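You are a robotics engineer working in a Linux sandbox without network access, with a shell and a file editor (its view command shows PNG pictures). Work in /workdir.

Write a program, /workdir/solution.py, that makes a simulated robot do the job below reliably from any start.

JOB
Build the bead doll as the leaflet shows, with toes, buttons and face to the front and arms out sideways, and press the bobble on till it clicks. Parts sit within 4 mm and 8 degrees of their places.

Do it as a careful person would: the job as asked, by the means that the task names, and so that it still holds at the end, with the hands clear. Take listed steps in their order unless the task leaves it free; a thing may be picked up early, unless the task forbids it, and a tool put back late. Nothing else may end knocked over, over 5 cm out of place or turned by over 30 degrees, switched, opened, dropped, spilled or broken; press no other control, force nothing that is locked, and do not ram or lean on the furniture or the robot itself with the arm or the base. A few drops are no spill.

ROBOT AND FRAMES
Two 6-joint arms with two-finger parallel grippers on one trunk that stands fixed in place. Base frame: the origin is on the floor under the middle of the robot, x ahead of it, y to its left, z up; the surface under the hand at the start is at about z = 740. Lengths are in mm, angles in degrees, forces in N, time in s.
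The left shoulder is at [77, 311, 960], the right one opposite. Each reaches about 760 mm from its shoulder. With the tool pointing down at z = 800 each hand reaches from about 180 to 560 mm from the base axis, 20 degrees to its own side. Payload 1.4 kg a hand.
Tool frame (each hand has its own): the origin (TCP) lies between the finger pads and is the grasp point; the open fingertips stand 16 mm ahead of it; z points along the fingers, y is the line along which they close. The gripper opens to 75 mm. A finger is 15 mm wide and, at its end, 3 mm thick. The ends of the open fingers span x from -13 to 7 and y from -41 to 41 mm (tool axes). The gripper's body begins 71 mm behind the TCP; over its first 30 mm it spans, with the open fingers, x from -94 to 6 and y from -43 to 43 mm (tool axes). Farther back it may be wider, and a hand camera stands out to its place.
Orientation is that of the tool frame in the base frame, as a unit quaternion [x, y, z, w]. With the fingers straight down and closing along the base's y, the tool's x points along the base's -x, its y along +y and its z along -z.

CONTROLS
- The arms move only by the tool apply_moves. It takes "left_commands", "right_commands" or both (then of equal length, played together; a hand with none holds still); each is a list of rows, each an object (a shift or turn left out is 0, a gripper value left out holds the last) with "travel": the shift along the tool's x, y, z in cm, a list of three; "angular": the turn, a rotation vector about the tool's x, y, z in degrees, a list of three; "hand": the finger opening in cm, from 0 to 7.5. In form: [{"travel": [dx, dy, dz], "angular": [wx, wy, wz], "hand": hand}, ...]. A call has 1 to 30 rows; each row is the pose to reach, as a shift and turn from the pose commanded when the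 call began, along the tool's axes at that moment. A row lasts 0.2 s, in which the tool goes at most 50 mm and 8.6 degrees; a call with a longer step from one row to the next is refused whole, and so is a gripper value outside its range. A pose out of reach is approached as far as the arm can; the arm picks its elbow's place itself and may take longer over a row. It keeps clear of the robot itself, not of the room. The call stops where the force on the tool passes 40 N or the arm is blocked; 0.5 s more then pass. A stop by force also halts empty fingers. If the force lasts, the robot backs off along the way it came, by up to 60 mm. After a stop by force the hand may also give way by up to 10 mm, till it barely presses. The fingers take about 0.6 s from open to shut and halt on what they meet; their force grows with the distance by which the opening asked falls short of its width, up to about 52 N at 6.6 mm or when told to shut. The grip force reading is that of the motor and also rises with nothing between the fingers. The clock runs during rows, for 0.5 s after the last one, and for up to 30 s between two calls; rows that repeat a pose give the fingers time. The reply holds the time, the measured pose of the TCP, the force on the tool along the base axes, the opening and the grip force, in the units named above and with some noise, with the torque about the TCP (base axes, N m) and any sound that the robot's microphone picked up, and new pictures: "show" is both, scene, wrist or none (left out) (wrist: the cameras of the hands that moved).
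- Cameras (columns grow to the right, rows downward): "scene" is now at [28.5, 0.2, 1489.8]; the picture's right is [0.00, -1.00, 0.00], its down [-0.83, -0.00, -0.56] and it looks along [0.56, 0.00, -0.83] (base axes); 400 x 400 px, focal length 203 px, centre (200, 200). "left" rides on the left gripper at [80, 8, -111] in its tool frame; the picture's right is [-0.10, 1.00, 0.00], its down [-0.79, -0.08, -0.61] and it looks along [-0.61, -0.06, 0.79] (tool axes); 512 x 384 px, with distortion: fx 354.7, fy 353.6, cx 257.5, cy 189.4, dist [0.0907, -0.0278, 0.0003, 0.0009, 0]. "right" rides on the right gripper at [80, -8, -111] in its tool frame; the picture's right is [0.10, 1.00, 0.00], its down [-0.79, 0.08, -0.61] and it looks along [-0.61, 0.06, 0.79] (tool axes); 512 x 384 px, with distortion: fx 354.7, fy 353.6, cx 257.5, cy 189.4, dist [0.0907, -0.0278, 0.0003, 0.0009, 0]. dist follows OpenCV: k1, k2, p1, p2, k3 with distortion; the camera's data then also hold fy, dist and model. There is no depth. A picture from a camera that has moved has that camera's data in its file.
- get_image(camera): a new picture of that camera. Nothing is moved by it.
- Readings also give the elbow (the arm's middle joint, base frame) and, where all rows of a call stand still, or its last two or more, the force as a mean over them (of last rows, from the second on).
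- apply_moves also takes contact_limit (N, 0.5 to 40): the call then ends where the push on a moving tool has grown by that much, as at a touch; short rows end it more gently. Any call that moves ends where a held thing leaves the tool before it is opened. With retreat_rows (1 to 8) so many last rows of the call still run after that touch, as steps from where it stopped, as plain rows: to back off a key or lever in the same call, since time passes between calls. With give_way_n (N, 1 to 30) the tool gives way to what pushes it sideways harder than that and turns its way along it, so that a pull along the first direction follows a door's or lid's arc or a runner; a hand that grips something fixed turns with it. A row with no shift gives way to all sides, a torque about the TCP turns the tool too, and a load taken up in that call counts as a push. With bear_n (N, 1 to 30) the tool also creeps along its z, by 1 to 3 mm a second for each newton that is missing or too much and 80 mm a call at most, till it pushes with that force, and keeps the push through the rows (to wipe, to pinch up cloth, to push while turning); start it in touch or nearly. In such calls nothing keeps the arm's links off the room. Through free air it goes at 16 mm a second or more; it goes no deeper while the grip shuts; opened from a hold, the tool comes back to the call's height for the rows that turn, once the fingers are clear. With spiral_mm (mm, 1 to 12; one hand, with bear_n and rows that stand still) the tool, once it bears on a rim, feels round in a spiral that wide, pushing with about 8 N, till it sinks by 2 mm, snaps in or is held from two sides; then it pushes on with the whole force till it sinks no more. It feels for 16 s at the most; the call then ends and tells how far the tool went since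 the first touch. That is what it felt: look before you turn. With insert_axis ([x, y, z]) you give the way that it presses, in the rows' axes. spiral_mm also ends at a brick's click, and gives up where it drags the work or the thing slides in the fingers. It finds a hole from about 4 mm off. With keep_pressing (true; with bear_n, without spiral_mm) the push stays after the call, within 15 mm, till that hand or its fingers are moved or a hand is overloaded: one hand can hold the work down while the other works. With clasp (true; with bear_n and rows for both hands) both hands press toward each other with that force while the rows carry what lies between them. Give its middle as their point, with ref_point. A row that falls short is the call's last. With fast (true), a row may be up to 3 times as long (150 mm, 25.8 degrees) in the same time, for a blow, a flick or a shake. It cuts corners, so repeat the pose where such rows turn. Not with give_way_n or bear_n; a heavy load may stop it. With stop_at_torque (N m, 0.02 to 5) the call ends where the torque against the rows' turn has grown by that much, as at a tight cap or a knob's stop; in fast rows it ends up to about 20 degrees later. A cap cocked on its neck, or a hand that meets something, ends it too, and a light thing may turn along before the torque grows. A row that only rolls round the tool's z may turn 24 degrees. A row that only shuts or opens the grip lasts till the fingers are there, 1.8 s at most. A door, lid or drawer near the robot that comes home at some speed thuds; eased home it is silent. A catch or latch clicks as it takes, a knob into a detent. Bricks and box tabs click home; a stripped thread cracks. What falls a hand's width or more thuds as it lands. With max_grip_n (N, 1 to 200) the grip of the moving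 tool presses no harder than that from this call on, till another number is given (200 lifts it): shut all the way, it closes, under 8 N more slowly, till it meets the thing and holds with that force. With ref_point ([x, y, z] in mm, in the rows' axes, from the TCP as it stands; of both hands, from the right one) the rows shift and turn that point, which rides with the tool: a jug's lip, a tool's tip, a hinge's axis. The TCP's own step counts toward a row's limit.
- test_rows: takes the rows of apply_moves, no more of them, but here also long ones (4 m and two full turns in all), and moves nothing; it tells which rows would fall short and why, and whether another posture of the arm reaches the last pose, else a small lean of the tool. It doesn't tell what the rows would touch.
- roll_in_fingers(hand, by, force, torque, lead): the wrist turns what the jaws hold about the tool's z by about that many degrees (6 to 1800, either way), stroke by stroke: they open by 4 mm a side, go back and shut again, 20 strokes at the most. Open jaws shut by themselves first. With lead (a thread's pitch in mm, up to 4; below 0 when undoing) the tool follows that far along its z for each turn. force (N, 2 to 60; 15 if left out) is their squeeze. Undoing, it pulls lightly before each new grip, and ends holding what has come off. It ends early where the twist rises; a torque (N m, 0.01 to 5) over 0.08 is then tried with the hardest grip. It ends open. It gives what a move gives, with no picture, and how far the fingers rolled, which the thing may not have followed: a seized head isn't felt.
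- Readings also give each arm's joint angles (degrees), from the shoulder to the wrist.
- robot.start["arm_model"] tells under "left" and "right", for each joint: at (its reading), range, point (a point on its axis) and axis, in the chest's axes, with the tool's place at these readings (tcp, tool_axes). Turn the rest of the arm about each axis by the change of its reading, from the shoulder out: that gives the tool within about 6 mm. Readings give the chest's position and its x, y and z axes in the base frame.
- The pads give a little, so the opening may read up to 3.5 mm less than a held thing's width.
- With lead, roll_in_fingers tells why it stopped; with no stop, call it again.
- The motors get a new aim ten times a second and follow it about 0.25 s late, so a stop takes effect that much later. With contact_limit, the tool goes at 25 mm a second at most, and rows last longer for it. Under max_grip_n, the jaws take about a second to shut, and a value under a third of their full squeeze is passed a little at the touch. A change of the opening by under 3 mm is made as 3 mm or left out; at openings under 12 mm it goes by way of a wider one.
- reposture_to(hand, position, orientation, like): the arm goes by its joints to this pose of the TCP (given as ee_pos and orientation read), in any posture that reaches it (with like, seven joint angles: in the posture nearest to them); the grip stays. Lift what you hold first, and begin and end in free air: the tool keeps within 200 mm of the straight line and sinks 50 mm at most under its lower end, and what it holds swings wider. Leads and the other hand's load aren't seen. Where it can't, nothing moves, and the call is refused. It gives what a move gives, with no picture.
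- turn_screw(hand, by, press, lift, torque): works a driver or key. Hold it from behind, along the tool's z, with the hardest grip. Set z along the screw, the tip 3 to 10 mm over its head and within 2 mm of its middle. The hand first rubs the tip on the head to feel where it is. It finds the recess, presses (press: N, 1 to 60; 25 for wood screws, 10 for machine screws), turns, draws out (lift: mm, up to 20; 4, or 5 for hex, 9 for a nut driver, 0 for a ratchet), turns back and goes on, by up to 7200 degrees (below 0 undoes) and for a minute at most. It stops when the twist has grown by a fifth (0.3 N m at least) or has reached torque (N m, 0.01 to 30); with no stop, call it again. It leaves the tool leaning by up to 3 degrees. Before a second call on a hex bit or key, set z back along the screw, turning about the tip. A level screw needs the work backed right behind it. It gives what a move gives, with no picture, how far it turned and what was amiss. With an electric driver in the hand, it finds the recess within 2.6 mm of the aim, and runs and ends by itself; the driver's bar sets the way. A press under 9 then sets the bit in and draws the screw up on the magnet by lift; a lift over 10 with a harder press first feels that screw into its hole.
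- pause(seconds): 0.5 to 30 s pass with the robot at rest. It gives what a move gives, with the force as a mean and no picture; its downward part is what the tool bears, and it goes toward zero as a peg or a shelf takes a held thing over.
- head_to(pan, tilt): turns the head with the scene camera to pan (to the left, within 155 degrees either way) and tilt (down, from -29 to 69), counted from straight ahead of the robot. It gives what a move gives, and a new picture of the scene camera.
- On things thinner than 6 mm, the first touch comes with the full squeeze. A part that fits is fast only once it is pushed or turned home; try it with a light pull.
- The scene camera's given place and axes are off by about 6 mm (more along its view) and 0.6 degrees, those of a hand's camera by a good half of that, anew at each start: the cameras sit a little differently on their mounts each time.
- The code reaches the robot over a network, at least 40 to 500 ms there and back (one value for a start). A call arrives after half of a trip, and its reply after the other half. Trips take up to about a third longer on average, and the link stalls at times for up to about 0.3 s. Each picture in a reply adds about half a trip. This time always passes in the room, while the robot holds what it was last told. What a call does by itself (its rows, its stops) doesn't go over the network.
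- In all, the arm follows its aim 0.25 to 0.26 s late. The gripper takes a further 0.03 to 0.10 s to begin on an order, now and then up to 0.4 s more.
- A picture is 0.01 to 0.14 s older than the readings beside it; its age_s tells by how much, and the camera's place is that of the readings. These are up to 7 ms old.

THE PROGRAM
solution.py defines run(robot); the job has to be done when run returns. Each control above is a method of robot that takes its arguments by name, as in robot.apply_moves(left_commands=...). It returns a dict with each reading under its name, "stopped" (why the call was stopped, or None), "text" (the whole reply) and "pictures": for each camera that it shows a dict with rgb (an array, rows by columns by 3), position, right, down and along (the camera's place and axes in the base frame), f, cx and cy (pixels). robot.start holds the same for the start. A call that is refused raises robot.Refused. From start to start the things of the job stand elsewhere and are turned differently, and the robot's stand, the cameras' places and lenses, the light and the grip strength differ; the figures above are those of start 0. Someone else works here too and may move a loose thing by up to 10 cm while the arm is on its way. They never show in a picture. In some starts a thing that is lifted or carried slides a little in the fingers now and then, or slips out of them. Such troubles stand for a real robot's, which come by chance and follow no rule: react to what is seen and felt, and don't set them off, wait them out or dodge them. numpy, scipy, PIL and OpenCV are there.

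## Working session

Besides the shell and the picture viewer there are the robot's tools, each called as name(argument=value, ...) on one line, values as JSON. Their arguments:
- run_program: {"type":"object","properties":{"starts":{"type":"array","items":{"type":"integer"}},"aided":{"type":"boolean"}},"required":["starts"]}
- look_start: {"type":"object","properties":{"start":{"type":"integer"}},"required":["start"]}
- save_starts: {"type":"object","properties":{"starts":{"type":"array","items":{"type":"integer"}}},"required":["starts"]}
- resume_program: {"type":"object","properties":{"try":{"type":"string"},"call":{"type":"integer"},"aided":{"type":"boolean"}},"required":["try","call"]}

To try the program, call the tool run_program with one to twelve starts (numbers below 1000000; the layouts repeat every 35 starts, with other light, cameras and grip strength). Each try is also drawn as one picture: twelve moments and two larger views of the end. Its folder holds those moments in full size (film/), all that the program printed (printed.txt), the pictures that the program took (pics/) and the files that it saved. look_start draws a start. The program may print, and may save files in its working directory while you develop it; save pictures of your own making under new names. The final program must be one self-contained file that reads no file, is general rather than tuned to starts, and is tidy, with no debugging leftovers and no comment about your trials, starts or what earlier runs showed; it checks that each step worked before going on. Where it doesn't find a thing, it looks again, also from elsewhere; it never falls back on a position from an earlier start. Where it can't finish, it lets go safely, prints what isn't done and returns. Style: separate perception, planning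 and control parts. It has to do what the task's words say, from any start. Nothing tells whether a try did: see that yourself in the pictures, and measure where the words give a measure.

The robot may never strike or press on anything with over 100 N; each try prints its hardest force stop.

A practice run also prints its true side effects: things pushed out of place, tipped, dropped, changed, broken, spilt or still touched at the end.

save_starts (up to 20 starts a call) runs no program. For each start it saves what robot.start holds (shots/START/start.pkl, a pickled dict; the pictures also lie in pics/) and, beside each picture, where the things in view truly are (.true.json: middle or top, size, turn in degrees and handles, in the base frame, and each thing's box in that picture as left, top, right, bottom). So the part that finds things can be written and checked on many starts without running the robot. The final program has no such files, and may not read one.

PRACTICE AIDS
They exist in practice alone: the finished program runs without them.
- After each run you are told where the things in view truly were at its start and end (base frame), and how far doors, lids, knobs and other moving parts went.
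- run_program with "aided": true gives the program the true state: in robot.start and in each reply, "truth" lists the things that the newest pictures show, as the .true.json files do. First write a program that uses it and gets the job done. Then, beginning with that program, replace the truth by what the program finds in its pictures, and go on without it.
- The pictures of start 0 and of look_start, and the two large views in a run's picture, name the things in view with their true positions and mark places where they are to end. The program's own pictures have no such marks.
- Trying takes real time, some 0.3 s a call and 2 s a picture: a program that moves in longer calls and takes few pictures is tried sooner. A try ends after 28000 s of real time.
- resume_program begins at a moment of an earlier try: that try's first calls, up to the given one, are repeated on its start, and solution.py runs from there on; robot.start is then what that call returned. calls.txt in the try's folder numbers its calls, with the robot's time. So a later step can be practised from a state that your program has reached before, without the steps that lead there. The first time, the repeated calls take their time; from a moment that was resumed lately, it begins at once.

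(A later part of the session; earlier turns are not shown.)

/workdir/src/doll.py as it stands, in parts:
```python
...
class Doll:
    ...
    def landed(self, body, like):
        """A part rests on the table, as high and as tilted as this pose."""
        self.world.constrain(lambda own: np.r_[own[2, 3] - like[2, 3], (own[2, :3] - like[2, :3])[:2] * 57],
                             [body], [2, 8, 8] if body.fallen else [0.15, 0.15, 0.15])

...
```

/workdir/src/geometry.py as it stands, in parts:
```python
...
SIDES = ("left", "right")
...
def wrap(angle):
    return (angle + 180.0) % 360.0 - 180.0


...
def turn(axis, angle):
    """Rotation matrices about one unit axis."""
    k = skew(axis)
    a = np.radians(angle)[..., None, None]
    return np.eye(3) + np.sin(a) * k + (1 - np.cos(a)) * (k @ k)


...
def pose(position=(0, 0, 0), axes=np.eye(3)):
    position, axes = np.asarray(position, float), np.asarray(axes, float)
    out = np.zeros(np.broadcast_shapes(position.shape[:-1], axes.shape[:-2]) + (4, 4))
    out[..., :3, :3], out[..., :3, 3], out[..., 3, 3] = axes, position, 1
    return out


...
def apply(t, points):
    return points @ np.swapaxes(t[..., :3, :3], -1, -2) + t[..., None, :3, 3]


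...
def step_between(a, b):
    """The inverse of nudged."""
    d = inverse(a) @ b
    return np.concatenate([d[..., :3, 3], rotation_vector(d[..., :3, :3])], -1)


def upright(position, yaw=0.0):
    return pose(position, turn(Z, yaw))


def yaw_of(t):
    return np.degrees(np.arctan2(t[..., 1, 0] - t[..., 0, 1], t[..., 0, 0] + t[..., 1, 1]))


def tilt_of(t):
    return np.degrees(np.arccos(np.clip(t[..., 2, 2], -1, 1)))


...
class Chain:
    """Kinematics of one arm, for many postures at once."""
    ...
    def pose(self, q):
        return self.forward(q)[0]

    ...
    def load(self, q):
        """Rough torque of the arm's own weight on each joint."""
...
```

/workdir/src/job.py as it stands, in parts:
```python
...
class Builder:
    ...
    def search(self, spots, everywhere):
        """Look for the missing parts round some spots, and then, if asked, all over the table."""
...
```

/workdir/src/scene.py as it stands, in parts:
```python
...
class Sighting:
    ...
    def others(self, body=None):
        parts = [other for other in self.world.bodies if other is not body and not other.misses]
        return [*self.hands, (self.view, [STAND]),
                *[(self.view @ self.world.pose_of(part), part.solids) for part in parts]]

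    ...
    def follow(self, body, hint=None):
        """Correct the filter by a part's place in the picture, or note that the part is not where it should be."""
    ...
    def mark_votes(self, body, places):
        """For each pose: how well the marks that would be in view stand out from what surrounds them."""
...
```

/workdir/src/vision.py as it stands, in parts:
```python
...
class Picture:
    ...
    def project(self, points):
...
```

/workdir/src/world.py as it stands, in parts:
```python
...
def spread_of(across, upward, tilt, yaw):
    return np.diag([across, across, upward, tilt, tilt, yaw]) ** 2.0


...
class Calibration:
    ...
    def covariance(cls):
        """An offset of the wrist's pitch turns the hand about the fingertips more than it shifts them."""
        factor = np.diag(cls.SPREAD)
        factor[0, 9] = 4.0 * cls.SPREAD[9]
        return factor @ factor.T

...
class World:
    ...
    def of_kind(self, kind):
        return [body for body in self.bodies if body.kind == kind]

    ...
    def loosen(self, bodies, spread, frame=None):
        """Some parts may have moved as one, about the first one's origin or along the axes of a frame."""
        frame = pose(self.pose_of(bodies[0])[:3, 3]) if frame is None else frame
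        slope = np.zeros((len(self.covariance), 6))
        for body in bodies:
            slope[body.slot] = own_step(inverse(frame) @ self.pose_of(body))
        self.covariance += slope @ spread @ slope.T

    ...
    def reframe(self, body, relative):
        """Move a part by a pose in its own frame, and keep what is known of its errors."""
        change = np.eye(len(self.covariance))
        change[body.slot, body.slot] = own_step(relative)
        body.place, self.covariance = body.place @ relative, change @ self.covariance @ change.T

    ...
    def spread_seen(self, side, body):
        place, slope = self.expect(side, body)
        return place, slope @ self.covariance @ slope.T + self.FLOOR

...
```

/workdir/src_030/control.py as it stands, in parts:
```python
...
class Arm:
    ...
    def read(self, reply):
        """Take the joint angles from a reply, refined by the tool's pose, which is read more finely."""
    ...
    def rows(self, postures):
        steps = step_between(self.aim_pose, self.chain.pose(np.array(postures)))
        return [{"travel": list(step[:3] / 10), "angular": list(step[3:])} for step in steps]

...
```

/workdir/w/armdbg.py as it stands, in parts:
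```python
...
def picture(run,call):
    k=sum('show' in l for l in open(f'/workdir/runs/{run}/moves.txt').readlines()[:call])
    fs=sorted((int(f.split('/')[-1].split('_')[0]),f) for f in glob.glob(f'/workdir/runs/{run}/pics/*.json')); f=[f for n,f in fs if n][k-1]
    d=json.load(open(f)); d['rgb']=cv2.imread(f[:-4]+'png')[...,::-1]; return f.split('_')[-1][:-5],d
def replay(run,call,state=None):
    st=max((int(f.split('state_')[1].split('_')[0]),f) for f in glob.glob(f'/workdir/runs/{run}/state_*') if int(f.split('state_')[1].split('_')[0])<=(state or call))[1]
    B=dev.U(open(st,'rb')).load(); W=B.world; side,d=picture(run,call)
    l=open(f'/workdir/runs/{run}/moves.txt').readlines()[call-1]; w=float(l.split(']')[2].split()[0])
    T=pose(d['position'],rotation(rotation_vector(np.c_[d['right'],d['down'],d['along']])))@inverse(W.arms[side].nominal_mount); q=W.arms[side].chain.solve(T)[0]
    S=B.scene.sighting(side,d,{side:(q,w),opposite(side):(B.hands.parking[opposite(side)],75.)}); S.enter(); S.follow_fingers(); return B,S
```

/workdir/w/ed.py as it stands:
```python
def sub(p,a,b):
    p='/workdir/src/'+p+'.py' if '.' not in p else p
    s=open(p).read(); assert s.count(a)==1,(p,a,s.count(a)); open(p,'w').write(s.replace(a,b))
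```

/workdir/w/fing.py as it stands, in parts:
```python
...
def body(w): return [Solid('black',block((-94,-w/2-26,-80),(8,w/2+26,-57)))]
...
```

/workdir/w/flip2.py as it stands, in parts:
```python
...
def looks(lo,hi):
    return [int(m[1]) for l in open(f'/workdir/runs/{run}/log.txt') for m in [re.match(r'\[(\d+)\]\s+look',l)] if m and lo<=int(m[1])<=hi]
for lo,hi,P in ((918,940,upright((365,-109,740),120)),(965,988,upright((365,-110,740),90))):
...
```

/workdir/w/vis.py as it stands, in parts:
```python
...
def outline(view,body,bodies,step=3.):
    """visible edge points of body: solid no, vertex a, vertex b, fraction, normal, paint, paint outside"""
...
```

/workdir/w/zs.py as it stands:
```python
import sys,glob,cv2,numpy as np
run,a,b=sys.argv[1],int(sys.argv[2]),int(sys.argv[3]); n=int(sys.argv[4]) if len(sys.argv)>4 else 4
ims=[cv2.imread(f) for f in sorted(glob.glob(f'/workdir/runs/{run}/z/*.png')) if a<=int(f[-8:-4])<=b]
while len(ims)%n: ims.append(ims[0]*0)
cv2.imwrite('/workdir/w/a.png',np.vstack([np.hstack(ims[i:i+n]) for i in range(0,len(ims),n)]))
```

```bash
cd /workdir; cat src/vision.py; cat w/dev.py w/build.py; cat w/fin.py
```

```text
from shapes import *
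import cv2
from functools import cached_property
# ---- begin
# ======================================================================================
# Perception, part 1: fitting shapes to a picture. Poses here are in the camera's frame.
# ======================================================================================
CONTRAST = np.array([[0.3, 0.3, 0.3], [1, -1, 0], [0.5, 0.5, -1]], np.float32).T


def table_colour(rgb):
    """Samples of the bare table top in a picture: the white balance for all paints."""
    samples = cv2.blur(rgb.astype(np.float32), (5, 5))[::6, ::6].reshape(-1, 3) + 1
    red, blue = np.log(samples[:, 0] / samples[:, 1]), np.log(samples[:, 2] / samples[:, 1])
    return samples[(red > 0.08) & (red < 0.42) & (blue < -0.15) & (blue > -0.55) & (samples[:, 1] > 55)]


def log_colour(colour):
    """How magenta, how warm and how bright a colour is. Shade is warm from the table, which is taken out."""
    colour = np.maximum(colour, 0) + np.float32(0.03)
    red, green, blue = np.moveaxis(np.log(colour), -1, 0)
    bright = np.log(colour.mean(-1))
    return np.stack([(red + blue) / 2 - green, (red - blue) / 2 + 0.14 * bright, bright], -1)


def likeness(colour, paint):
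    """How well a colour suits a paint. In deep shade colours are less sure."""
    magenta, warm, bright = ((colour[..., k] - paint[..., k]) / paint[..., k + 3] for k in range(3))
    gloom = 1 + 0.9 * np.maximum(-1.3 - colour[..., 2], 0)
    return np.exp(-0.25 * ((magenta ** 2 + warm ** 2) / gloom ** 2 + np.maximum(bright, -0.6 * bright / gloom) ** 2))


def sample(image, pixels):
    flat = np.asarray(pixels, np.float32).reshape(-1, pixels.shape[-2], 2)
    values = cv2.remap(image, flat, None, cv2.INTER_LINEAR, borderMode=cv2.BORDER_REPLICATE)
    return values.reshape(pixels.shape[:-1] + image.shape[2:])


class Picture:
    def __init__(self, data, white):
        self.rgb = data["rgb"]
        self.image = cv2.GaussianBlur(self.rgb.astype(np.float32), (0, 0), 0.6) / np.float32(white)
        self.focal = np.array([data["f"], data.get("fy", data["f"])])
        self.centre = np.array([data["cx"], data["cy"]])
        self.distortion = np.array(data.get("dist", np.zeros(5)), float)
        self.size = np.array(self.rgb.shape[1::-1])
        self.paint_maps = {}

    @cached_property
    def colours(self):
        return log_colour(cv2.GaussianBlur(self.image, (0, 0), 0.7))

    def paint_map(self, name):
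        """How surely each pixel shows that paint rather than the table or a rival, from 0 to 255."""
        if name not in self.paint_maps:
            own = likeness(self.colours, np.float32(PAINTS[name]))
            rival = 1.5 * likeness(self.colours, np.float32(PAINTS[RIVALS[name]])) if name in RIVALS else 0
            self.paint_maps[name] = np.uint8(np.minimum(319 * own / (own + self.bare + rival + 0.18), 255))
        return self.paint_maps[name]

    @cached_property
    def bare(self):
        return likeness(self.colours, PAINT_TABLE[-1])

    def project(self, points):
        depth = np.maximum(points[..., 2], 1)
        x, y = points[..., 0] / depth, points[..., 1] / depth
        r = np.minimum(x * x + y * y, 1.6)
        k1, k2, p1, p2, _ = self.distortion
        gain = 1 + k1 * r + k2 * r * r
        return np.stack([x * gain + 2 * p1 * x * y + p2 * (r + 2 * x * x),
                         y * gain + p1 * (r + 2 * y * y) + 2 * p2 * x * y], -1) * self.focal + self.centre

    def rays(self, pixels):
        matrix = np.array([[self.focal[0], 0, self.centre[0]], [0, self.focal[1], self.centre[1]], [0, 0, 1]])
        flat = cv2.undistortPoints(np.asarray(pixels, float).reshape(-1, 1, 2), matrix, self.distortion)[:, 0]
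        return unit(np.c_[flat, np.ones(len(flat))])

    def holds(self, pixels, border=3):
        return ((pixels > border) & (pixels < self.size - 1 - border)).all(-1)

    def flow(self, place, points):
        """Pixel motion of a shape's points for each of the six parts of a step of its pose."""
        seen = apply(place, points)
        lens = np.zeros((len(points), 2, 3))
        lens[:, 0, 0] = lens[:, 1, 1] = 1
        lens[:, :, 2] = -seen[:, :2] / seen[:, 2:]
        lens = lens @ place[:3, :3] * (self.focal[0] / seen[:, 2, None, None])
        return np.concatenate([lens, -np.radians(lens @ skew(points))], -1)


def cast(shapes, rays):
    """For each ray: the distance to the first solid, the number of its shape, and its paint."""
    nearest, owner, paint = np.full(len(rays), np.inf), np.full(len(rays), -1), np.full(len(rays), -1)
    middle = unit(rays.sum(0))
    spread = np.arccos(np.clip((rays @ middle).min(), -1, 1))
    for number, (place, solids) in enumerate(shapes):
        origin, local, towards = -place[:3, 3] @ place[:3, :3], rays @ place[:3, :3], middle @ place[:3, :3]
        for solid in solids:
            offset = solid.centre - origin
            distance = np.sqrt(offset @ offset)
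            if distance > solid.radius and (np.arccos(min(1.0, offset @ towards / distance))
                                            > spread + np.arcsin(solid.radius / distance)):
                continue
            found = solid.hit(origin, local)
            closer = found < nearest
            nearest[closer], owner[closer], paint[closer] = found[closer], number, solid.paint
    return nearest, owner, paint


class Outline:
    """Points on the visible edges of a shape, with the outward normal and the paint of each."""

    def __init__(self, picture, place, solids, others=()):
        rows = [np.zeros((0, 7))]
        for number, solid in enumerate(solids):
            seen = apply(place, solid.corners)
            pixels = picture.project(seen)
            if seen[:, 2].min() < 15 or not picture.holds(pixels, -150).any() or PAINT_NAMES[solid.paint] == "hollow":
                continue
            a = cv2.convexHull((seen[:, :2] / seen[:, 2:]).astype(np.float32) * 350, returnPoints=False).ravel()
            b = np.roll(a, -1)
            side = pixels[b] - pixels[a]
            length = np.linalg.norm(side, axis=1) + 1e-9
            along = np.r_[0, np.cumsum(length)]
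            if along[-1] < 9:
                continue
            count = int(np.clip(along[-1] / 3, 6, 200))
            at = (np.arange(count) + 0.5) * along[-1] / count
            i = np.searchsorted(along, at) - 1
            share = (at - along[i]) / length[i]
            share = (share * seen[a[i], 2] / (share * seen[a[i], 2] + (1 - share) * seen[b[i], 2]))[:, None]
            rows.append(np.c_[solid.corners[a[i]] * (1 - share) + solid.corners[b[i]] * share,
                              side[i, 1] / length[i], -side[i, 0] / length[i],
                              np.full(count, solid.paint), np.full(count, number)])
        rows = np.vstack(rows)
        seen = apply(place, rows[:, :3])
        pixels = picture.project(seen)
        keep = picture.holds(pixels)
        if keep.any():
            rays = picture.rays(pixels[keep] + np.array([-0.6, 0.5, 2.0])[:, None, None] * rows[keep, 3:5])
            found, owner, paint = (v.reshape(3, -1) for v in cast([(place, solids), *others], rays))
            distance, own = np.linalg.norm(seen[keep], axis=1), rows[keep, 5]
            keep[keep] = ((owner[0] == 0) & (paint[0] == own) & (paint[1] != own) & (np.abs(found[0] - distance) < 12)
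                          & (found[1] > distance - 4) & ((owner[2] == 0) | (found[2] > distance - 4)))
        self.points, self.normals, self.pixels = rows[keep, :3], rows[keep, 3:5], pixels[keep]
        self.paints, self.solids = rows[keep, 5:].astype(int).T

    def __len__(self):
        return len(self.points)

    def best_shift(self, picture, spread):
        """The shift in the picture, with the given covariance, that lays the outline best on its paints."""
        reach = np.minimum(3.5 * np.sqrt(np.diag(spread)), 90)
        pitch = max(1.0, reach.max() / 20)
        shifts = np.stack(np.meshgrid(*[np.arange(-(r // pitch), r // pitch + 1) * pitch for r in reach]), -1)
        shifts = shifts.reshape(-1, 2)
        score, thin = np.zeros(len(shifts)), slice(None, None, len(self) // 150 + 1)
        pixels, normals, paints = self.pixels[thin], self.normals[thin] * (1 + pitch / 2), self.paints[thin]
        for paint in set(paints):
            mine, paint_map = paints == paint, picture.paint_map(PAINT_NAMES[paint])
            for sign in (-1, 1):
                score -= sign / 255 * sample(paint_map, shifts[:, None] + (pixels + sign * normals)[mine]).sum(1)
        far = (shifts @ np.linalg.inv(spread + np.eye(2)) * shifts).sum(1)
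        return shifts[np.argmax(score / len(pixels) - 0.006 * far)]

    def edges(self, picture, reach):
        """The edge in the picture next to each point, sought along its normal, and how far it is trusted."""
        steps = np.arange(-2 * reach - 5, 2 * reach + 6) / 2
        line = self.pixels[:, None] + steps[:, None] * self.normals[:, None]
        tangent = (self.normals[:, ::-1] * [1, -1])[:, None]
        profile = sum(sample(picture.image, line + k * tangent) for k in (-1, 0, 1)) / 3
        steps = steps[5:-5]

        def around(*offsets):
            return sum(profile[:, 5 + k:5 + k + len(steps)] for k in offsets) / len(offsets)

        strength = np.linalg.norm((around(1, 2) - around(-1, -2)) @ CONTRAST, axis=-1)
        inner, outer = (likeness(log_colour(around(3 * s, 4 * s)), PAINT_TABLE[self.paints, None]) for s in (-1, 1))
        peak = np.zeros(strength.shape, bool)
        peak[:, 1:-1] = (strength[:, 1:-1] >= strength[:, :-2]) & (strength[:, 1:-1] > strength[:, 2:])
        score = (peak * np.sqrt(strength) * (inner + 0.03) / (inner + outer + 0.06) * (inner + 0.15)
                 * np.exp(-0.5 * (steps / reach) ** 2))
        i, k = np.arange(len(self)), np.clip(score.argmax(1), 1, len(steps) - 2)
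        before, top, after = strength[i, k - 1], strength[i, k], strength[i, k + 1]
        offset = steps[k] + 0.25 * np.clip((before - after) / np.minimum(before - 2 * top + after, -1e-6), -1, 1)
        trust = (score[i, k] > 0) * top ** 2 / (top ** 2 + 0.06 ** 2) * np.clip(inner[i, k] * 4, 0, 1)
        return self.pixels + offset[:, None] * self.normals, trust


class Fit:
    """A shape fitted to a picture, from an expected pose and the covariance of a step from it."""

    def __init__(self, picture, expected, spread, solids, others=()):
        self.place, self.quality, self.count = expected, 0.0, 0
        outline = Outline(picture, expected, solids, others)
        if len(outline) < 8:
            return
        flow = picture.flow(expected, outline.points.mean(0)[None])[0]
        drift = flow @ spread @ flow.T
        step = np.zeros(6)
        if np.trace(drift) > 2:
            step = spread @ flow.T @ np.linalg.solve(drift + np.eye(2), outline.best_shift(picture, drift))
        for reach in (5, 3, 2):
            self.place = nudged(expected, step)
            outline = Outline(picture, self.place, solids, others)
            if len(outline) < 8:
                return
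            targets, trust = outline.edges(picture, reach)
            for _ in range(3):
                miss = ((targets - picture.project(apply(self.place, outline.points))) * outline.normals).sum(1)
                slope = np.einsum("ni,nij->nj", outline.normals, picture.flow(self.place, outline.points))
                weight = trust / (1 + (miss / (0.3 * reach)) ** 2) / (0.45 * reach) ** 2
                self.weigh(slope, miss, weight)
                step = spread @ np.linalg.solve(self.information @ spread + np.eye(6), self.pull + self.information @ step)
                self.linearised, self.place = self.place, nudged(expected, step)
        self.outline, self.count = outline, len(outline)
        self.agreement = trust * (np.abs(miss) < 1.2)
        self.quality = float(self.agreement.mean())

    def beyond_core(self, kind):
        """By how many points the agreement is better than middling, where a part is not round."""
        if not self.count:
            return 0.0
        x, y, z = self.outline.points.T
        reach = -y * (z < 18) if kind == "wig" else np.hypot(x, y)
        return (self.agreement[reach > CORES[kind].radius] - 0.42).sum()

    def weigh(self, slope, miss, weight):
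        """Normal equations of the step, allowing for edges that all lie a little too far in or out."""
        common = weight @ slope
        share = 1 / (weight.sum() + 0.35 ** -2)
        self.information = slope.T @ (slope * weight[:, None]) - share * np.outer(common, common)
        self.pull = (weight * miss) @ slope - share * common * (weight @ miss)
import sys; sys.path.insert(0,'/workdir/w'); sys.path.insert(0,'/workdir/src')
import os,pickle,time,traceback,json,resource
from job import *
import hands as H
from tr import true_pose
from zoom import zoom
np.set_printoptions(precision=1,suppress=True,linewidth=220)
class Proxy:
    def __init__(s,robot): s.robot=robot; s.start=robot.start; s.Refused=robot.Refused; s.n=0; s.truth=robot.start.get('truth'); s.pics=0; s.last=robot.start; s.log=open('log.txt','w',buffering=1); s.calls=open('moves.txt','w',buffering=1)
    def __getattr__(s,name):
        def call(**kw):
            s.n+=1
            r=getattr(s.robot,name)(**kw); s.last=r
            if r.get('pictures'): s.pics+=len(r['pictures']); s.truth=r.get('truth') or s.truth
            side='left' if 'left_commands' in kw or kw.get('hand')=='left' else 'right'
            print(s.n,name,side,len(kw.get(side+'_commands',[])),{k:v for k,v in kw.items() if 'commands' not in k},r.get(side+'_ee_pos'),r.get(side+'_force'),r.get(side+'_width'),r.get(side+'_finger_force'),r.get('stopped'),{k:v for k,v in r.items() if k not in s.start},file=s.calls)
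            return r
        return call
R=None
def say(*a): print(f'[{R.n}]',*a,file=R.log)
class P(pickle.Pickler):
    def persistent_id(s,o): return 'robot' if o is R else None
class U(pickle.Unpickler):
    def persistent_load(s,i): return R
def hp(T): return f"h{wrap(bearing(T[:3,1])-90):.0f}p{np.degrees(np.arctan2(-T[2,0],-T[2,2])):.0f}"
def truth_of(kind,near):
    c=[(np.linalg.norm(np.array(t['centre'])-near),i,t) for i,t in enumerate(R.truth or []) if true_pose(t)[0]==kind]
    return min(c)[2] if c else None
class Dev(Builder):
    focus=None
    def note(s,word,body=None,*more):
        if isinstance(body,list):
            for b in body: s.note(word,b,b not in more[0])
            return
        W=s.world; s.hands.sync(); out=''
        if body is not None:
            s.focus=body; T=W.pose_of(body); t=truth_of(body.kind,T[:3,3]); out=f"{body.kind} est {T[:3,3]} y{yaw_of(T):.1f} t{tilt_of(T):.1f}{'' if body.faced else ' unfaced'}"
            if t:
                TT=true_pose(t)[1]; out+=f" | true {TT[:3,3] if TT is not None else t['centre']} y{t['yaw']:.0f} t{t['tilt']}"
                if s.doll:
                    p=truth_of('plinth',T[:3,3])
                    if p and word in('hover','aligned','lowered','released','checked'): out+=f" | plinth est {s.doll.plinth.place[:2,3]} y{yaw_of(s.doll.plinth.place):.1f} true {p['centre'][:2]} y{p['yaw']:.0f} t{p['tilt']}"
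            if body.holder: out+=f" | w{s.arms[body.holder].opening:.1f} inhand {body.place[:3,3]}"
        if word=='plan' and more[0]:
            m=more[0]; g=m.grasp; out+=f" | {g.side} w{g.width} {hp(T@g.grip)}>{hp(m.place@g.grip)} cost {m.cost:.1f} drop {m.drop} to {m.place[:3,3]}"+(f" taker w{m.taker.width} {hp(m.place@m.taker.grip)}" if m.taker else ''); more=()
        if word=='plan' and more and not more[0] and not os.path.exists(f'none_{R.n}.pkl'):
            with open(f'none_{R.n}.pkl','wb') as f: P(f).dump(s)
        if word=='next':
            if more[0]==s.last_kind and not (more[0]=='arm' and not any(b.holder for b in W.bodies)): return
            if R.n!=s.saved_at:
                s.saved_at=R.n; s.last_kind=more[0]
                with open(f'state_{R.n}_{more[0]}.pkl','wb') as f: P(f).dump(s)
            say('=====',more[0],f'cpu {time.process_time():.0f} wall {time.time()-T0:.0f} pics {R.pics} mem {resource.getrusage(0).ru_maxrss//1024}')
            if more[0]==CFG.get('stop','never'): raise SystemExit
            return
        say(word,out,*more)
    last_kind=''; saved_at=-1
B=None
old=H.Hands.look
def look(s,side,*a,**k):
    S=old(s,side,*a,**k); b=B.focus
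    if b is not None and b.place is not None:
        z=zoom(S,apply(s.world.pose_of(b),middle_of(b.kind)[None])[0],55,330)
        if z is not None:
            cv2.putText(z,f"{R.n} {side[0]} {b.kind} "+(f"{S.fits[b].quality:.2f}" if b in S.fits else 'X'),(3,14),0,.5,(255,255,0)); os.makedirs('z',exist_ok=True); cv2.imwrite(f'z/{R.n:04d}.png',z[...,::-1])
    say('   look',side,' '.join(f"{o.kind[:4]}{S.fits[o].quality:.2f}".replace('0.','.') for o in S.fits),'MISS '+' '.join(o.kind for o in s.world.bodies if o.misses) if any(o.misses for o in s.world.bodies) else '')
    return S
H.Hands.look=look
def run(robot,cfg):
    global R,B,CFG,T0
    R=Proxy(robot); CFG=cfg; T0=time.time()
    try:
        if cfg.get('state'):
            B=U(open(cfg['state'],'rb')).load(); R.n=int(cfg['state'].split('state_')[1].split('_')[0])
        else:
            say('cpus',os.cpu_count(),len(os.sched_getaffinity(0))); B=Dev(R); B.survey()
        if cfg.get('do'): cfg['do'](B)
        else:
            B.build(); B.finish(); say('UNDONE',B.doll.undone()); print('undone',B.doll.undone())
    except SystemExit: pass
    except Exception: say(traceback.format_exc()); print(traceback.format_exc()[-300:])
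    say(f'END cpu {time.process_time():.0f} wall {time.time()-T0:.0f} pics {R.pics}')
import control
oldt=control.Arm.twitch
TW=open('twitch.txt','w',buffering=1) if 'runs' in os.getcwd() else None
def twitch(s,change,*a,**k):
    q=s.q.copy(); d=s.drag+s.boost+s.LOAD_DRAG*np.abs(s.chain.load(q)); r=oldt(s,change,*a,**k)
    if TW: print(R.n,SIDES.index(s.side),*np.r_[q,change,s.q-q,d.ravel()].round(3),file=TW)
    return r
control.Arm.twitch=twitch
import re,ast,sys
HEAD='''"""Builds the bead doll of the leaflet with two arms.

Perception  The parts are fitted as known shapes to the pictures of the hands' cameras. One Kalman filter
            holds the poses of all parts together with the errors of both arms.
Planning    Grips, lay-bys, hand-overs and free ways are searched on that estimate.
Control     The soft joints are led by their friction, and every step is checked by sight, feel or sound.

Lengths are in mm and angles in degrees.
"""
import heapq
from collections import namedtuple
from functools import cached_property, lru_cache

import cv2
import numpy as np
from scipy.spatial import ConvexHull, cKDTree
from scipy.spatial.distance import cdist
from scipy.spatial.transform import Rotation
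'''
parts=[open(f'/workdir/src/{n}.py').read().split('# ---- begin\n')[1].strip('\n') for n in 'geometry shapes vision world scene planning doll control hands job'.split()]
s=HEAD+'\n\n'+'\n\n\n'.join(parts)+'\n'
s=s.replace('    def note(self, *words):\n        pass\n\n','')
s=re.sub(r' *[^\n]*# DEV\n\n?','',s)
s=re.sub(r'\n *self\.note\([^\n]*','',s)
ast.parse(s); open(sys.argv[1] if len(sys.argv)>1 else '/workdir/solution.py','w').write(s); print(s.count('\n'),'lines',sum(len(l)>120 for l in s.split('\n')),'long')
import sys,re,glob
for run in sys.argv[1:]:
  for d in sorted(glob.glob(f'/workdir/runs/{run}*')):
    L=open(d+'/log.txt').read().split('\n')
    k=max([i for i,l in enumerate(L) if '=====' in l and ('None' in l or 'bobble' in l)] or [0]); out=[]
    k=[i for i,l in enumerate(L) if '===== None' in l]; k=k[0] if k else len(L)-25
    for l in L[k:]:
        m=re.search(r'checked (\w+) est .*? y(-?[\d.]+) t.*?true .*? y(-?\d+) t(\d+).*?plinth est .*? y(-?[\d.]+) true .* y(-?\d+)',l)
        if m and m[1] not in('hat','bobble'):
            w=lambda a:(a+90)%180-90
            out.append(f"{m[1][:4]} {w(float(m[2])-float(m[5])):.0f}/{w(float(m[3])-float(m[6])):.0f}"+(f"t{m[4]}" if int(m[4])>1 else '')+('' if l.rstrip().endswith('True') else '?'))
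    tr=[re.sub(r'\s*trouble\s+(the )?',' ',l)[:42] for l in L if '] trouble' in l]
    print(d.split('/')[-1],'; '.join(out),'|',len(tr),' '.join(tr[:6]))
```

```bash
cd /workdir/w; export OMP_NUM_THREADS=1 OPENBLAS_NUM_THREADS=1; cat > e1.py <<'E'
from ed import sub
sub('doll','''        body.fallen, body.mounted = bool(tilt_of(body.place) > 25), bool(support and support.mounted)
        world.loosen([body], spread_of(2.0, 30.0, 2.0, 2.5))
''','''        body.fallen = bool(tilt_of(body.place) > 25 or (body.kind == "arm" and not support))
        body.mounted = bool(support and support.mounted)
        world.loosen([body], spread_of(2.0, 30.0, 2.0 if body.fallen else max(2.0, tilt_of(body.place)), 2.5))
''')
sub('doll','''            self.landed(body, relative)
            world.loosen''','''            self.landed(body, relative if body.fallen else pose(TABLE * Z))
            world.loosen''')
sub('doll','''(3.6, 6.5) if covered''','''(3.6, 5.5) if covered''')
sub('planning','''39.8, 0, -1, 0, cost=1.5)''','''39.8, 0, -1, 0, cost=6.0)''')
sub('planning','''25.5, 0, 40, cost=4.0)''','''25.5, 0, 40, cost=9.0)''')
E
python e1.py; python - <<'E'
import sys,pickle; sys.path.insert(0,'/workdir/src')
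from geometry import *
s=pickle.load(open('/workdir/shots/0/start.pkl','rb'))
for side in SIDES:
    c=Chain(s,side); print(c.low,c.high,c.home)
E
cat fake.py | head -60; grep -n "head" ../runs/033_start13/log.txt | grep -v look | tail -12 | cut -c1-200
```

```text
[-148.          -88.           22.75691365  -88.            2.
 -118.        ] [173. 118. 175.  88. 178. 118.] [-33.99   5.45  99.92  75.11  90.54 -33.5 ]
[-148.          -88.           22.73074636  -88.            2.
 -118.        ] [173. 118. 175.  88. 178. 118.] [38.62  5.94 87.21 86.59 90.18 37.92]
"""Dry run of the job logic: perfect arms, no pictures."""
import sys; sys.path.insert(0,'/workdir/w')
import dev
from plan import setup,hp
from job import *
import hands as H, control, time, traceback, pickle
class Rob:
    class Refused(Exception): pass
def send(s,postures,opening=None,**o):
    s.calls=getattr(s,'calls',0)+1
    if opening is not None:
        s.opening=opening
        if opening==0: s.opening=Fake.width-1
    return ''
def follow(s,way,stride=40.,opening=None,**o):
    s.q=s.aim=np.array(way[-1]); return send(s,way,opening)
def resync(s): s.aim=s.q.copy()
control.Arm.resynchronise=resync; control.Arm.send=send; control.Arm.follow=follow
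class S:
    def __init__(s,W,side): s.fits={b:None for b in W.bodies}; s.camera=W.arms[side].camera()
def look(s,side,*a,**k): s.sync(); s.looks=getattr(s,'looks',0)+1; return S(s.world,side)
H.Hands.look=look
oldv=H.Hands.view
def view(s,*a,**k):
    r=oldv(s,*a,**k)
    if r is None: Fake.log.append('noview')
    return r
H.Hands.view=view

def press(s,*a): s.heard+='snap'
control.Arm.press=press
oldf=Builder.fetch
class Fake(Builder):
    def fetch(s,body,grasp): Fake.width=grasp.width; return oldf(s,body,grasp)
    def note(s,word,body=None,*more):
        if word=='plan' and more[0]:
            m=more[0]; g=m.grasp
            if body.holder and (body.aloft): Fake.log.append(f"{body.kind[:4]}:{g.side[0].upper()}{'l'*int(g.width<9)}"+(f"={m.taker.side[0].upper()}{'l'*int(m.taker.width<9)}({m.cost:.0f})" if m.taker else '' if m.stop.peg else '*'))
        elif word=='plan': Fake.log.append(body.kind+':NONE')
        elif word=='trouble': Fake.log.append('!'+str(more[0]))
        if VERB: print(word,body and body.kind,more if word!='plan' else '')
VERB=False
def make(n):
    W,park=setup(n); R=Rob(); R.start=pickle.load(open(f'/workdir/shots/{n}/start.pkl','rb')); B=Fake(R)
    B.world=B.hands.world=B.scene.world=W
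    for o in SIDES: B.arms[o].q=B.arms[o].aim=B.hands.parking[o].copy()
    for b in W.bodies: b.examined=True
    B.hands.sync(); B.doll=Doll(W); B.MOST_TROUBLES=2; B.MOST_SEARCHES=0; return B
if __name__=='__main__':
  for n in map(int,sys.argv[1:]):
    B=make(n); t0=time.time(); Fake.log=[]
    B.build(); B.finish()
    print(n,f't{time.time()-t0:.0f} looks {B.hands.looks}',' '.join(l for l in Fake.log if len(l.split(':')[-1])>1 or l[:3]=='arm'),B.doll.undone(),flush=True)
407:[953] closed head est [333.5   3.6 740.2] y72.5 t0.1 | true [336.   7. 740.] y63 t0 | w35.7 inhand [10.3  0.1 22.3]
408:[953] plan head est [333.5   3.6 740.2] y72.5 t0.1 | true [336.   7. 740.] y63 t0 | w35.7 inhand [10.3  0.1 22.3] | left w38 h42p40>h-78p41 cost 0.9 drop 0.0 to [461.7  64.2 914.4]
410:[957] lifted head est [334.3   3.5 776.5] y71.0 t7.3 | true [335.   7. 774.] y63 t1 | w35.7 inhand [ 8.5 -0.8 21.5]
411:[957] plan head est [334.3   3.5 776.5] y71.0 t7.3 | true [335.   7. 774.] y63 t1 | w35.7 inhand [ 8.5 -0.8 21.5] | left w38 h42p40>h-77p35 cost 1.1 drop 0.0 to [461.6  64.2 914.4]
413:[959] hover head est [ 459.5   65.8 1001.1] y-47.6 t0.9 | true [460.  65. 996.] y-56 t7 | plinth est [461.9  64.5] y-48.3 true [462.0, 66.0] y-49 t0 | w35.7 inhand [ 8.6 -0.7 22. ]
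417:[969] aligned head est [461.4  64.3 984.9] y-48.6 t0.4 | true [461.  66. 982.] y-56 t4 | plinth est [461.9  64.5] y-48.3 true [462.0, 66.0] y-49 t0 | w35.7 inhand [ 8.4 -0.5 23.2]
419:[973] entered head est [462.2  63.5 974.9] y-48.7 t0.8 | true [462.  65. 974.] y-56 t3 | w35.7 inhand [ 8.5 -0.4 23.3] [ 0.9 -0.3 -7. ]
421:[980] lowered head est [461.8  64.1 917. ] y-48.2 t0.6 | true [462.  65. 916.] y-56 t3 | plinth est [461.9  64.5] y-48.4 true [462.0, 66.0] y-49 t0 | w35.4 inhand [ 8.4 -0.4 23.4]
423:[988] released head est [461.7  64.1 915.6] y-47.8 t0.5 | true [462.  66. 915.] y-56 t0 | plinth est [461.7  64.5] y-48.3 true [462.0, 66.0] y-49 t0
425:[991] checked head est [461.9  63.6 915. ] y-48.7 t0.9 | true [462.  66. 915.] y-56 t0 | plinth est [462.1  64.3] y-48.4 true [462.0, 66.0] y-49 t0 True
504:[1169] checked head est [461.4  63.9 914.8] y-53.5 t0.1 | true [462.  66. 914.] y-56 t0 | plinth est [462.3  64.4] y-48.8 true [462.0, 66.0] y-49 t0 True
544:[1241] checked head est [461.5  63.9 914.6] y-54.5 t0.2 | true [462.  66. 914.] y-56 t0 | plinth est [462.3  64.5] y-48.8 true [462.0, 66.0] y-49 t0 True
```

```bash
cd /workdir/w; cat armdbg.py | head -50; ls ../runs/033_start13 | tr '\n' ' '; python fin.py 033 030 | cut -c1-220
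```

```text
import sys; sys.path.insert(0,'/workdir/w')
from fake import *
np.set_printoptions(precision=1,suppress=True,linewidth=200)
def upto(n,kind):
    B=make(n); D=B.doll; W=B.world
    for step in STEPS:
        if step.kind==kind: break
        for b in W.of_kind(step.kind):
            b.place=D.goals(b)[0].place; b.mounted=True; b.fallen=False
    return B
if __name__=='__main__':
  for n in map(int,sys.argv[1:]):
    B=upto(n,'arm' ); D=B.doll; W=B.world
    print('layout',n,'plinth',D.plinth.place[:2,3],round(yaw_of(D.plinth.place)),'rest',W.of_kind('rest')[0].place[:2,3],round(yaw_of(W.of_kind('rest')[0].place)))
    for b in W.of_kind('arm'):
        J=Journey(W,b,D.departure(b),D.goals(b),B.hands.parking)
        s=J.exact(J.start); nh=len(HOLDS['arm']); nc=len(J.tools)//nh
        print(' arm',b.place[:3,3],round(yaw_of(b.place)),round(tilt_of(b.place)),b.place[2,:3],'start',[[int(np.isfinite(s[k,h*nc:(h+1)*nc]).sum()) for h in range(nh)] for k in range(2)],end=' ')
        out=[]
        for g in D.goals(b):
            J=Journey(W,b,D.departure(b),[g],B.hands.parking); m=J.solve(); r=Relay(J).solve(); out.append((m and round(float(m.cost),1), r and round(float(r.cost),1)))
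        print(out)
import json,glob
def picture(run,call):
    k=sum('show' in l for l in open(f'/workdir/runs/{run}/moves.txt').readlines()[:call])
    fs=sorted((int(f.split('/')[-1].split('_')[0]),f) for f in glob.glob(f'/workdir/runs/{run}/pics/*.json')); f=[f for n,f in fs if n][k-1]
    d=json.load(open(f)); d['rgb']=cv2.imread(f[:-4]+'png')[...,::-1]; return f.split('_')[-1][:-5],d
def replay(run,call,state=None):
    st=max((int(f.split('state_')[1].split('_')[0]),f) for f in glob.glob(f'/workdir/runs/{run}/state_*') if int(f.split('state_')[1].split('_')[0])<=(state or call))[1]
    B=dev.U(open(st,'rb')).load(); W=B.world; side,d=picture(run,call)
    l=open(f'/workdir/runs/{run}/moves.txt').readlines()[call-1]; w=float(l.split(']')[2].split()[0])
    T=pose(d['position'],rotation(rotation_vector(np.c_[d['right'],d['down'],d['along']])))@inverse(W.arms[side].nominal_mount); q=W.arms[side].chain.solve(T)[0]
    S=B.scene.sighting(side,d,{side:(q,w),opposite(side):(B.hands.parking[opposite(side)],75.)}); S.enter(); S.follow_fingers(); return B,S
calls.txt film film.png log.txt moves.txt none_60.pkl pics printed.txt solution.py state_1109_hat.pkl state_1164_bobble.pkl state_1237_None.pkl state_278_stocking.pkl state_34_shoe.pkl state_405_skirt.pkl state_474_flounce.pkl state_535_sash.pkl state_608_bodice.pkl state_717_arm.pkl state_814_arm.pkl state_882_ruff.pkl state_928_head.pkl state_991_wig.pkl twitch.txt z 033_start11 shoe 1/0; bodi 3/3; shoe -2/-3; wig -3/-3; head -2/-2; arm -3/-4t5; arm 2/1t5 | 2 [830] head is not as it was [890] right hand is held up
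033_start13 shoe -0/-1; bodi 0/0; shoe 1/0; wig -1/-1; head -6/-7; arm 2/1t5; arm 2/0t5 | 6 [78] no way was found to move the shoe [146] shoe is not as it was [157] shoe is not as it was [168] shoe is not as it was [179]
033_start15 bodi -1/-2; shoe -0/-1; shoe 0/-1; wig -1/-1; head 1/0; arm -1/-2t5; arm -4/-3t5 | 1 [326] flounce is not as it was
033_start19 bodi 2/1; shoe 1/1; shoe 0/0; wig 0/0; head 2/2; arm 1/0t5; arm 2/3t5 | 1 [226] stocking is not as it was
033_start26 bodi -0/-1; shoe 1/1; shoe 1/1; wig -1/-1; head -1/0; arm -3/-3t5; arm 2/2t5 | 1 [39] shoe is not as it was
033_start27 bodi 1/1; shoe -0/0; shoe 3/3; wig -1/-1; head 0/1; arm 1/0t5; arm -0/0t5 | 1 [150] stocking is not as it was
033_start29 shoe -1/0; shoe 0/0; bodi -1/-1; wig -1/-1; head -1/-1; arm -0/-2t5; arm 5/4t5 | 1 [820] ruff does not go onto its peg
033_start30 shoe 0/0; shoe 0/0; bodi 0/0; wig -1/-1; head 2/1; arm 3/3t5; arm 0/-1t5 | 3 [104] shoe is not as it was [576] arm is not as it was [584] arm is not as it was
033_start32 bodi -3/-4; shoe -0/-1; shoe 3/2; wig -1/-1; head 1/1; arm 1/0t4; arm 3/2t5 | 1 [412] sash is not as it was
033_start34  | 31 [520] arm is not as it was [523] arm is not as it was [526] arm is not as it was [544] fingers did not close round the arm [576] fingers did not close round the arm [930] left arm was stopped: stopped i
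033_start4 shoe -1/-1; bodi -0/-1; shoe 2/0; wig -2/-2; head -5/-5; arm -2/-3t5; arm 0/0t5 | 5 [52] fingers did not close round the shoe [107] shoe is not as it was [131] shoe is not as it was [149] fingers did not close
033_start5 bodi 6/5; shoe -1/-1; shoe 4/3; wig -1/-1; head 0/0; arm 0/-1t5; arm 2/1t5 | 2 [39] shoe is not as it was [991] wig is not as it was
030_start0 shoe 1/1; bodi 0/0; shoe -0/-1; wig 0/0; head -15/41t180?; arm 1/1t5; arm -0/0t5 | 2 [792] left arm was stopped: stopped in row [792] head has slipped out of the fingers
030_start14 bodi 0/1; shoe 1/1; shoe 2/2; wig -14/-13; head 0/0; arm -5/-4t5; arm 0/1t5 | 4 [754] head is not as it was [797] left arm was stopped: stopped in row [797] head has slipped out of the fingers [984] fingers d
030_start16  | 14 [387] flounce is not as it was [801] fingers did not close round the ruff [813] fingers did not close round the ruff [830] fingers did not close round the ruff [844] fingers did not close round the ruff
030_start17 bodi 2/2; shoe 2/1; shoe 1/0; wig -0/0; head -0/-1; arm 1/2t5; arm 1/0t5 | 1 [163] no way was found to move the shoe
030_start24 bodi -4/-4; shoe 4/3; shoe -0/-1; wig -0/0; head -0/0; arm -0/-2t5; arm -3/-3t5 | 3 [90] shoe is not as it was [843] left arm was stopped: stopped in row [853] wig is not as it was
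030_start31 shoe 3/2; bodi 1/1; shoe 2/1; wig -0/-1; head -0/0; arm 0/-1t5; arm 5/4t5 | 2 [620] fingers did not close round the arm [954] wig is not as it was
030_start33 bodi 0/0; shoe -0/0; shoe 1/1; wig 1/2; head 0/1; arm 0/-1t5; arm -1/0t5 | 3 [37] left arm was stopped: out of reach [397] right arm was stopped: stopped in ro [397] flounce has slipped out of the finge
030_start6 shoe 2/2; bodi -0/-1; shoe 0/0; wig -0/0; head 0/1; arm 0/-2t5; arm 4/3t5 | 0 
```

```bash
cd /workdir/w; export OMP_NUM_THREADS=1 OPENBLAS_NUM_THREADS=1; cat > hy.py <<'E'
from armdbg import *
run,call=sys.argv[1],int(sys.argv[2]); kind=sys.argv[3]
B,S=replay(run,call,int(sys.argv[4]) if len(sys.argv)>4 else None); W=B.world; b=W.of_kind(kind)[0]
for o in W.bodies:
    if o.mounted and o is not b: S.follow(o)
place,spread=W.spread_seen(S.side,b); print('yaw',yaw_of(b.place),'sd',np.sqrt(np.diag(spread)),place[:3,3], 'votes',np.roll(b.votes,4)[:9])
ims=[]
for a in range(-16,17,4):
    sp=spread.copy(); sp[5,5]+=9
    f=Fit(S.picture,place@upright((0,0,0),a),sp,b.solids,S.others(b))
    marks=np.array([s.mark for s in b.solids])[f.outline.solids]
    print(a,'->',round(step_between(place,f.place)[5],1),'q',round(f.quality,2),'marks',marks.sum(),round((f.agreement[marks]-0.42).sum(),1),'info',round(f.information[5,5]**-.5,1))
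print(np.roll(S.mark_votes(b,place@upright((0,0,0),YAWS)),4)[:9])
E
python hy.py 033_start13 991 head; grep -n "head" ../runs/033_start13/log.txt | tail -32 | cut -c1-150 | head -14; python zs.py 033_start13 985 992 4
```

```text
yaw -48.74974734677888 sd [0.3 0.4 0.2 0.7 0.8 1.3] [ -6.5 -50.2 152.9] votes [-0.3  5.   7.8 10.5  8.1  0.3 -6.  -7.6 -8.7]
-16 -> -16.4 q 0.61 marks 32 -6.7 info 1.1
-12 -> -6.9 q 0.72 marks 36 8.3 info 0.5
-8 -> -6.6 q 0.71 marks 36 7.2 info 0.4
-4 -> -6.5 q 0.71 marks 36 6.6 info 0.4
0 -> -5.9 q 0.72 marks 36 7.3 info 0.5
4 -> 2.5 q 0.59 marks 33 -9.0 info 1.2
8 -> 4.9 q 0.57 marks 35 -10.0 info 1.0
12 -> 13.1 q 0.55 marks 36 -14.3 info 1.6
16 -> 17.9 q 0.58 marks 35 -9.9 info 1.2
[-0.8  4.4  5.   5.   1.5 -2.4 -3.  -3.  -3. ]
416:[967]    look right skir.85 wig.90 bodi.92 flou.86 sash.78 ruff.63 head.58 rest.72 arm.85 arm.79 MISS shoe
417:[969] aligned head est [461.4  64.3 984.9] y-48.6 t0.4 | true [461.  66. 982.] y-56 t4 | plinth est [461.9  64.5] y-48.3 true [462.0, 66.0] y-49 t
418:[973]    look right skir.88 wig.89 bodi.93 flou.86 sash.77 ruff.65 head.61 rest.75 arm.84 arm.77 MISS shoe
419:[973] entered head est [462.2  63.5 974.9] y-48.7 t0.8 | true [462.  65. 974.] y-56 t3 | w35.7 inhand [ 8.5 -0.4 23.3] [ 0.9 -0.3 -7. ]
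420:[980]    look left hat.87 bodi.69 flou.86 sash.69 ruff.64 head.40 arm.83 arm.72 MISS shoe
421:[980] lowered head est [461.8  64.1 917. ] y-48.2 t0.6 | true [462.  65. 916.] y-56 t3 | plinth est [461.9  64.5] y-48.4 true [462.0, 66.0] y-49 t
422:[988]    look left skir.81 ruff.66 head.78 arm.47 MISS shoe
423:[988] released head est [461.7  64.1 915.6] y-47.8 t0.5 | true [462.  66. 915.] y-56 t0 | plinth est [461.7  64.5] y-48.3 true [462.0, 66.0] y-49 
424:[991]    look right skir.55 wig.94 bodi.91 ruff.67 head.59 arm.72 arm.69 MISS shoe
425:[991] checked head est [461.9  63.6 915. ] y-48.7 t0.9 | true [462.  66. 915.] y-56 t0 | plinth est [462.1  64.3] y-48.4 true [462.0, 66.0] y-49 t
457:[1064]    look right skir.91 wig.49 head.95 
459:[1070]    look left wig.73 ruff.78 head.60 
460:[1074]    look right wig.48 ruff.37 head.41 arm.36 
461:[1075]    look left wig.76 ruff.72 head.61 
```

```bash
cd /workdir/w; export OMP_NUM_THREADS=1 OPENBLAS_NUM_THREADS=1; grep -n "outline.solids\|self.solids" ../src/*.py; cat > e2.py <<'E'
from ed import sub
sub('vision','''        for number, solid in enumerate(solids):
            seen = apply(place, solid.corners)
            pixels = picture.project(seen)''','''        for solid in solids:
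            seen = apply(place, solid.corners)
            pixels = picture.project(seen)''')
sub('vision','np.full(count, number)])','np.full(count, solid.mark)])')
sub('vision','''        self.paints, self.solids = rows[keep, 5:].astype(int).T''','''        self.paints, self.marks = rows[keep, 5].astype(int), rows[keep, 6] > 0''')
sub('vision','''        reach = -y * (z < 18) if kind == "wig" else np.hypot(x, y)
        return (self.agreement[reach > CORES[kind].radius] - 0.42).sum()''','''        reach = -y * (z < 18) if kind == "wig" else np.hypot(x, y)
        return (self.agreement[self.outline.marks if kind == "head" else reach > CORES[kind].radius] - 0.42).sum()''')
sub('shapes','''# Parts that may turn unnoticed: the radius up to which they are round, how far they may have turned, and the
# agreement of the rest with a picture under which a turn is suspected.
Core = namedtuple("Core", "radius most suspect")
CORES = {"arm": Core(10.0, 48, -1.5), "shoe": Core(10.6, 180, -1.5), "bodice": Core(16.0, 84, -1.5),
         "wig": Core(8.0, 36, 5.0)}''','''# Parts that may turn unnoticed: the radius up to which they are round, how far they may have turned, how far they
# may have swung between the pads, and the agreement of the rest with a picture under which that is suspected.
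Core = namedtuple("Core", "radius turn swing suspect")
CORES = {"arm": Core(10.0, 48, 48, -1.5), "shoe": Core(10.6, 180, 12, -1.5), "bodice": Core(16.0, 84, 48, -1.5),
         "wig": Core(8.0, 36, 48, 5.0), "head": Core(19.0, 12, 0, -1.5)}''')
sub('scene','''        lying, angles = body.kind == "arm" and body.fallen and not body.holder, np.linspace(-48, 48, 9)
''','''        lying = body.kind == "arm" and body.fallen and not body.holder
''')
sub('scene','''            turns = turn(Z, np.arange(-CORES[body.kind].most, CORES[body.kind].most + 1, 12.0))
            turns = np.vstack([turns, turn(body.place[1, :3], angles)]) if body.holder else turns
''','''            limits = CORES[body.kind]
            ranges = [(Z, limits.turn)] + [(body.place[1, :3], limits.swing)] * bool(body.holder)
            turns = np.vstack([turn(axis, np.arange(-most, most + 1, 12.0)) for axis, most in ranges])
''')
sub('scene','''            if body.kind == "wig":
                body.votes *= 0''','''            if body.kind in ("wig", "head"):
                body.votes *= 0''')
sub('job','''            facing = facing + 2 * bodies[0].place[:3, 0]
            self.world.loosen(bodies, spread_of(0, 0, 0, 2.5))
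''','''            facing = facing + 2 * bodies[0].place[:3, 0]
        for body in bodies:
            self.world.loosen([body], spread_of(0, 0, 0, 4.0 if body.kind == "head" else 2.5), body.place)
''')
E
python e2.py; cat > hy2.py <<'E'
from armdbg import *
import copy,re
# front views of the mounted head, with the estimate put off by some degrees
for run in sys.argv[1:]:
    L=open(f'/workdir/runs/{run}/log.txt').read().split('\n')
    m=[re.search(r'\[(\d+)\] checked head .*true .*? y(-?\d+) t',l) for l in L]; m=[x for x in m if x]
    for x in (m[0],m[-1]):
        call,true=int(x[1]),float(x[2]); out=[]
        try: B,S=replay(run,call,call+12)
        except Exception as e: print(run,call,e); continue
        W=B.world; b=W.of_kind('head')[0]
        for o in W.bodies:
            if o.mounted and o is not b: S.follow(o)
        keep=(W.covariance.copy(),[o.place for o in W.bodies],[a.values.copy() for a in W.arms.values()])
        for off in (-15,-11,-8,-5,0,5,8,11,15):
            W.covariance=keep[0].copy()
            for o,p in zip(W.bodies,keep[1]): o.place=p
            for a,v in zip(W.arms.values(),keep[2]): a.values=v.copy()
            S.aim(); W.reframe(b,upright((0,0,0),true+off-yaw_of(b.place))); W.loosen([b],spread_of(0,0,0,4),b.place); S.fits={}; S.follow(b)
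            out.append(f"{wrap(yaw_of(b.place)-true):.0f}"+('' if b in S.fits else 'X'))
        print(run,call,' '.join(out),flush=True)
E
python hy2.py 033_start13 033_start4 033_start5 033_start11 033_start15 033_start19 033_start26 033_start27 033_start29 033_start30 033_start32
```

```text
../src/vision.py:147:        self.paints, self.solids = rows[keep, 5:].astype(int).T
033_start13 991 -7 -7 -6 -6 -6 -6 -6 -6 18
033_start13 1241 -7 -6 -6 -6 -5 -7 -6 -6 -6
033_start4 1185 -8 -8 -8 -8 -8 -8 -8 12 16
033_start4 1458 -7 -7 -7 -7 -6 -7 -6 -6 -6
033_start5 982 1 1 1 0 1 1 2 1 1
033_start5 1224 1 1 -0 0 1 1 1 1 1
033_start11 962 -1 -1 -1 -1 -1 -0 -1 -1 -1
033_start11 1167 -2 -4 -3 -2 -2 -1 -2 -2 -2
033_start15 819 1 1 1 -1 1 2 2 1 1
033_start15 1052 0 -0 -0 0 0 1 1 0 0
033_start19 880 3 3 3 3 3 3 4 3 3
033_start19 1121 2 3 3 2 2 3 3 3 3
033_start26 923 0 0 0 0 0 0 0 0 0
033_start26 1152 -2 -2 -2 -2 -1 -1 -2 -2 -1
033_start27 802 1 1 1 0 1 2 2 1 1
033_start27 1065 1 1 0 0 1 1 1 1 1
033_start29 928 -1 -0 -1 -1 -0 -0 -1 -1 -0
033_start29 1126 -1 -1 -1 -1 -1 -0 -1 -1 -0
033_start30 926 2 2 2 1 2 2 2 2 2
033_start30 1097 2 2 2 1 2 2 2 3 2
033_start32 819 2 2 2 2 2 2 3 2 2
033_start32 1010 1 1 -2 1 1 1 2 1 1
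```

```bash
cd /workdir/w; export OMP_NUM_THREADS=1 OPENBLAS_NUM_THREADS=1; grep -E "(checked|released|closed) head" ../runs/033_start4/log.txt | cut -c1-170; grep -E "(checked|released|closed) bodice" ../runs/033_start5/log.txt | cut -c1-170; (timeout 500 python fake.py 34 > f34.txt 2>&1 &  timeout 500 python fake.py 21 > f21.txt 2>&1; wait); sleep 20; cat f34.txt f21.txt
```

```text
[1138] closed head est [371.5 -18.1 740. ] y2.5 t0.0 | true [374.  -8. 740.] y2 t0 | w37.4 inhand [10.  -0.3 22.1]
[1183] released head est [512.4  65.8 915. ] y-55.5 t0.6 | true [513.  75. 915.] y-62 t0 | plinth est [512.6  66.4] y-55.5 true [513.0, 76.0] y-54 t0
[1185] checked head est [512.3  65.6 915.1] y-55.9 t0.2 | true [513.  75. 915.] y-62 t0 | plinth est [512.4  66.2] y-55.6 true [513.0, 76.0] y-54 t0 True
[1369] checked head est [511.1  66.3 914.8] y-60.2 t0.4 | true [513.  76. 914.] y-59 t0 | plinth est [512.2  66.6] y-55.3 true [513.0, 76.0] y-54 t0 True
[1458] checked head est [511.4  66.3 914.6] y-60.1 t0.5 | true [513.  76. 914.] y-59 t0 | plinth est [512.1  66.7] y-55.2 true [513.0, 76.0] y-54 t0 True
[576] closed bodice est [295.2 -16.9 739.7] y-86.2 t1.3 | true [292. -14. 740.] y-87 t0 | w30.8 inhand [18.7  0.3 26.2]
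[627] released bodice est [516.5 -40.7 871.6] y-58.0 t0.4 | true [513. -40. 871.] y-58 t0 | plinth est [516.6 -41. ] y-57.0 true [513.0, -40.0] y-57 t0
[1151] checked bodice est [516.6 -40.8 870.5] y-50.8 t0.2 | true [513. -39. 870.] y-52 t0 | plinth est [516.8 -41.1] y-56.8 true [513.0, -40.0] y-57 t0 True
[1222] checked bodice est [516.7 -40.6 870.4] y-50.6 t0.1 | true [513. -39. 870.] y-52 t0 | plinth est [516.8 -41.1] y-56.8 true [513.0, -40.0] y-57 t0 True
34 t100 looks 215 skir:Ll arm:Ll arm:Rl wig:L* []
21 t94 looks 215 skir:Ll arm:L=Rl(8) arm:Rl arm:L []
```

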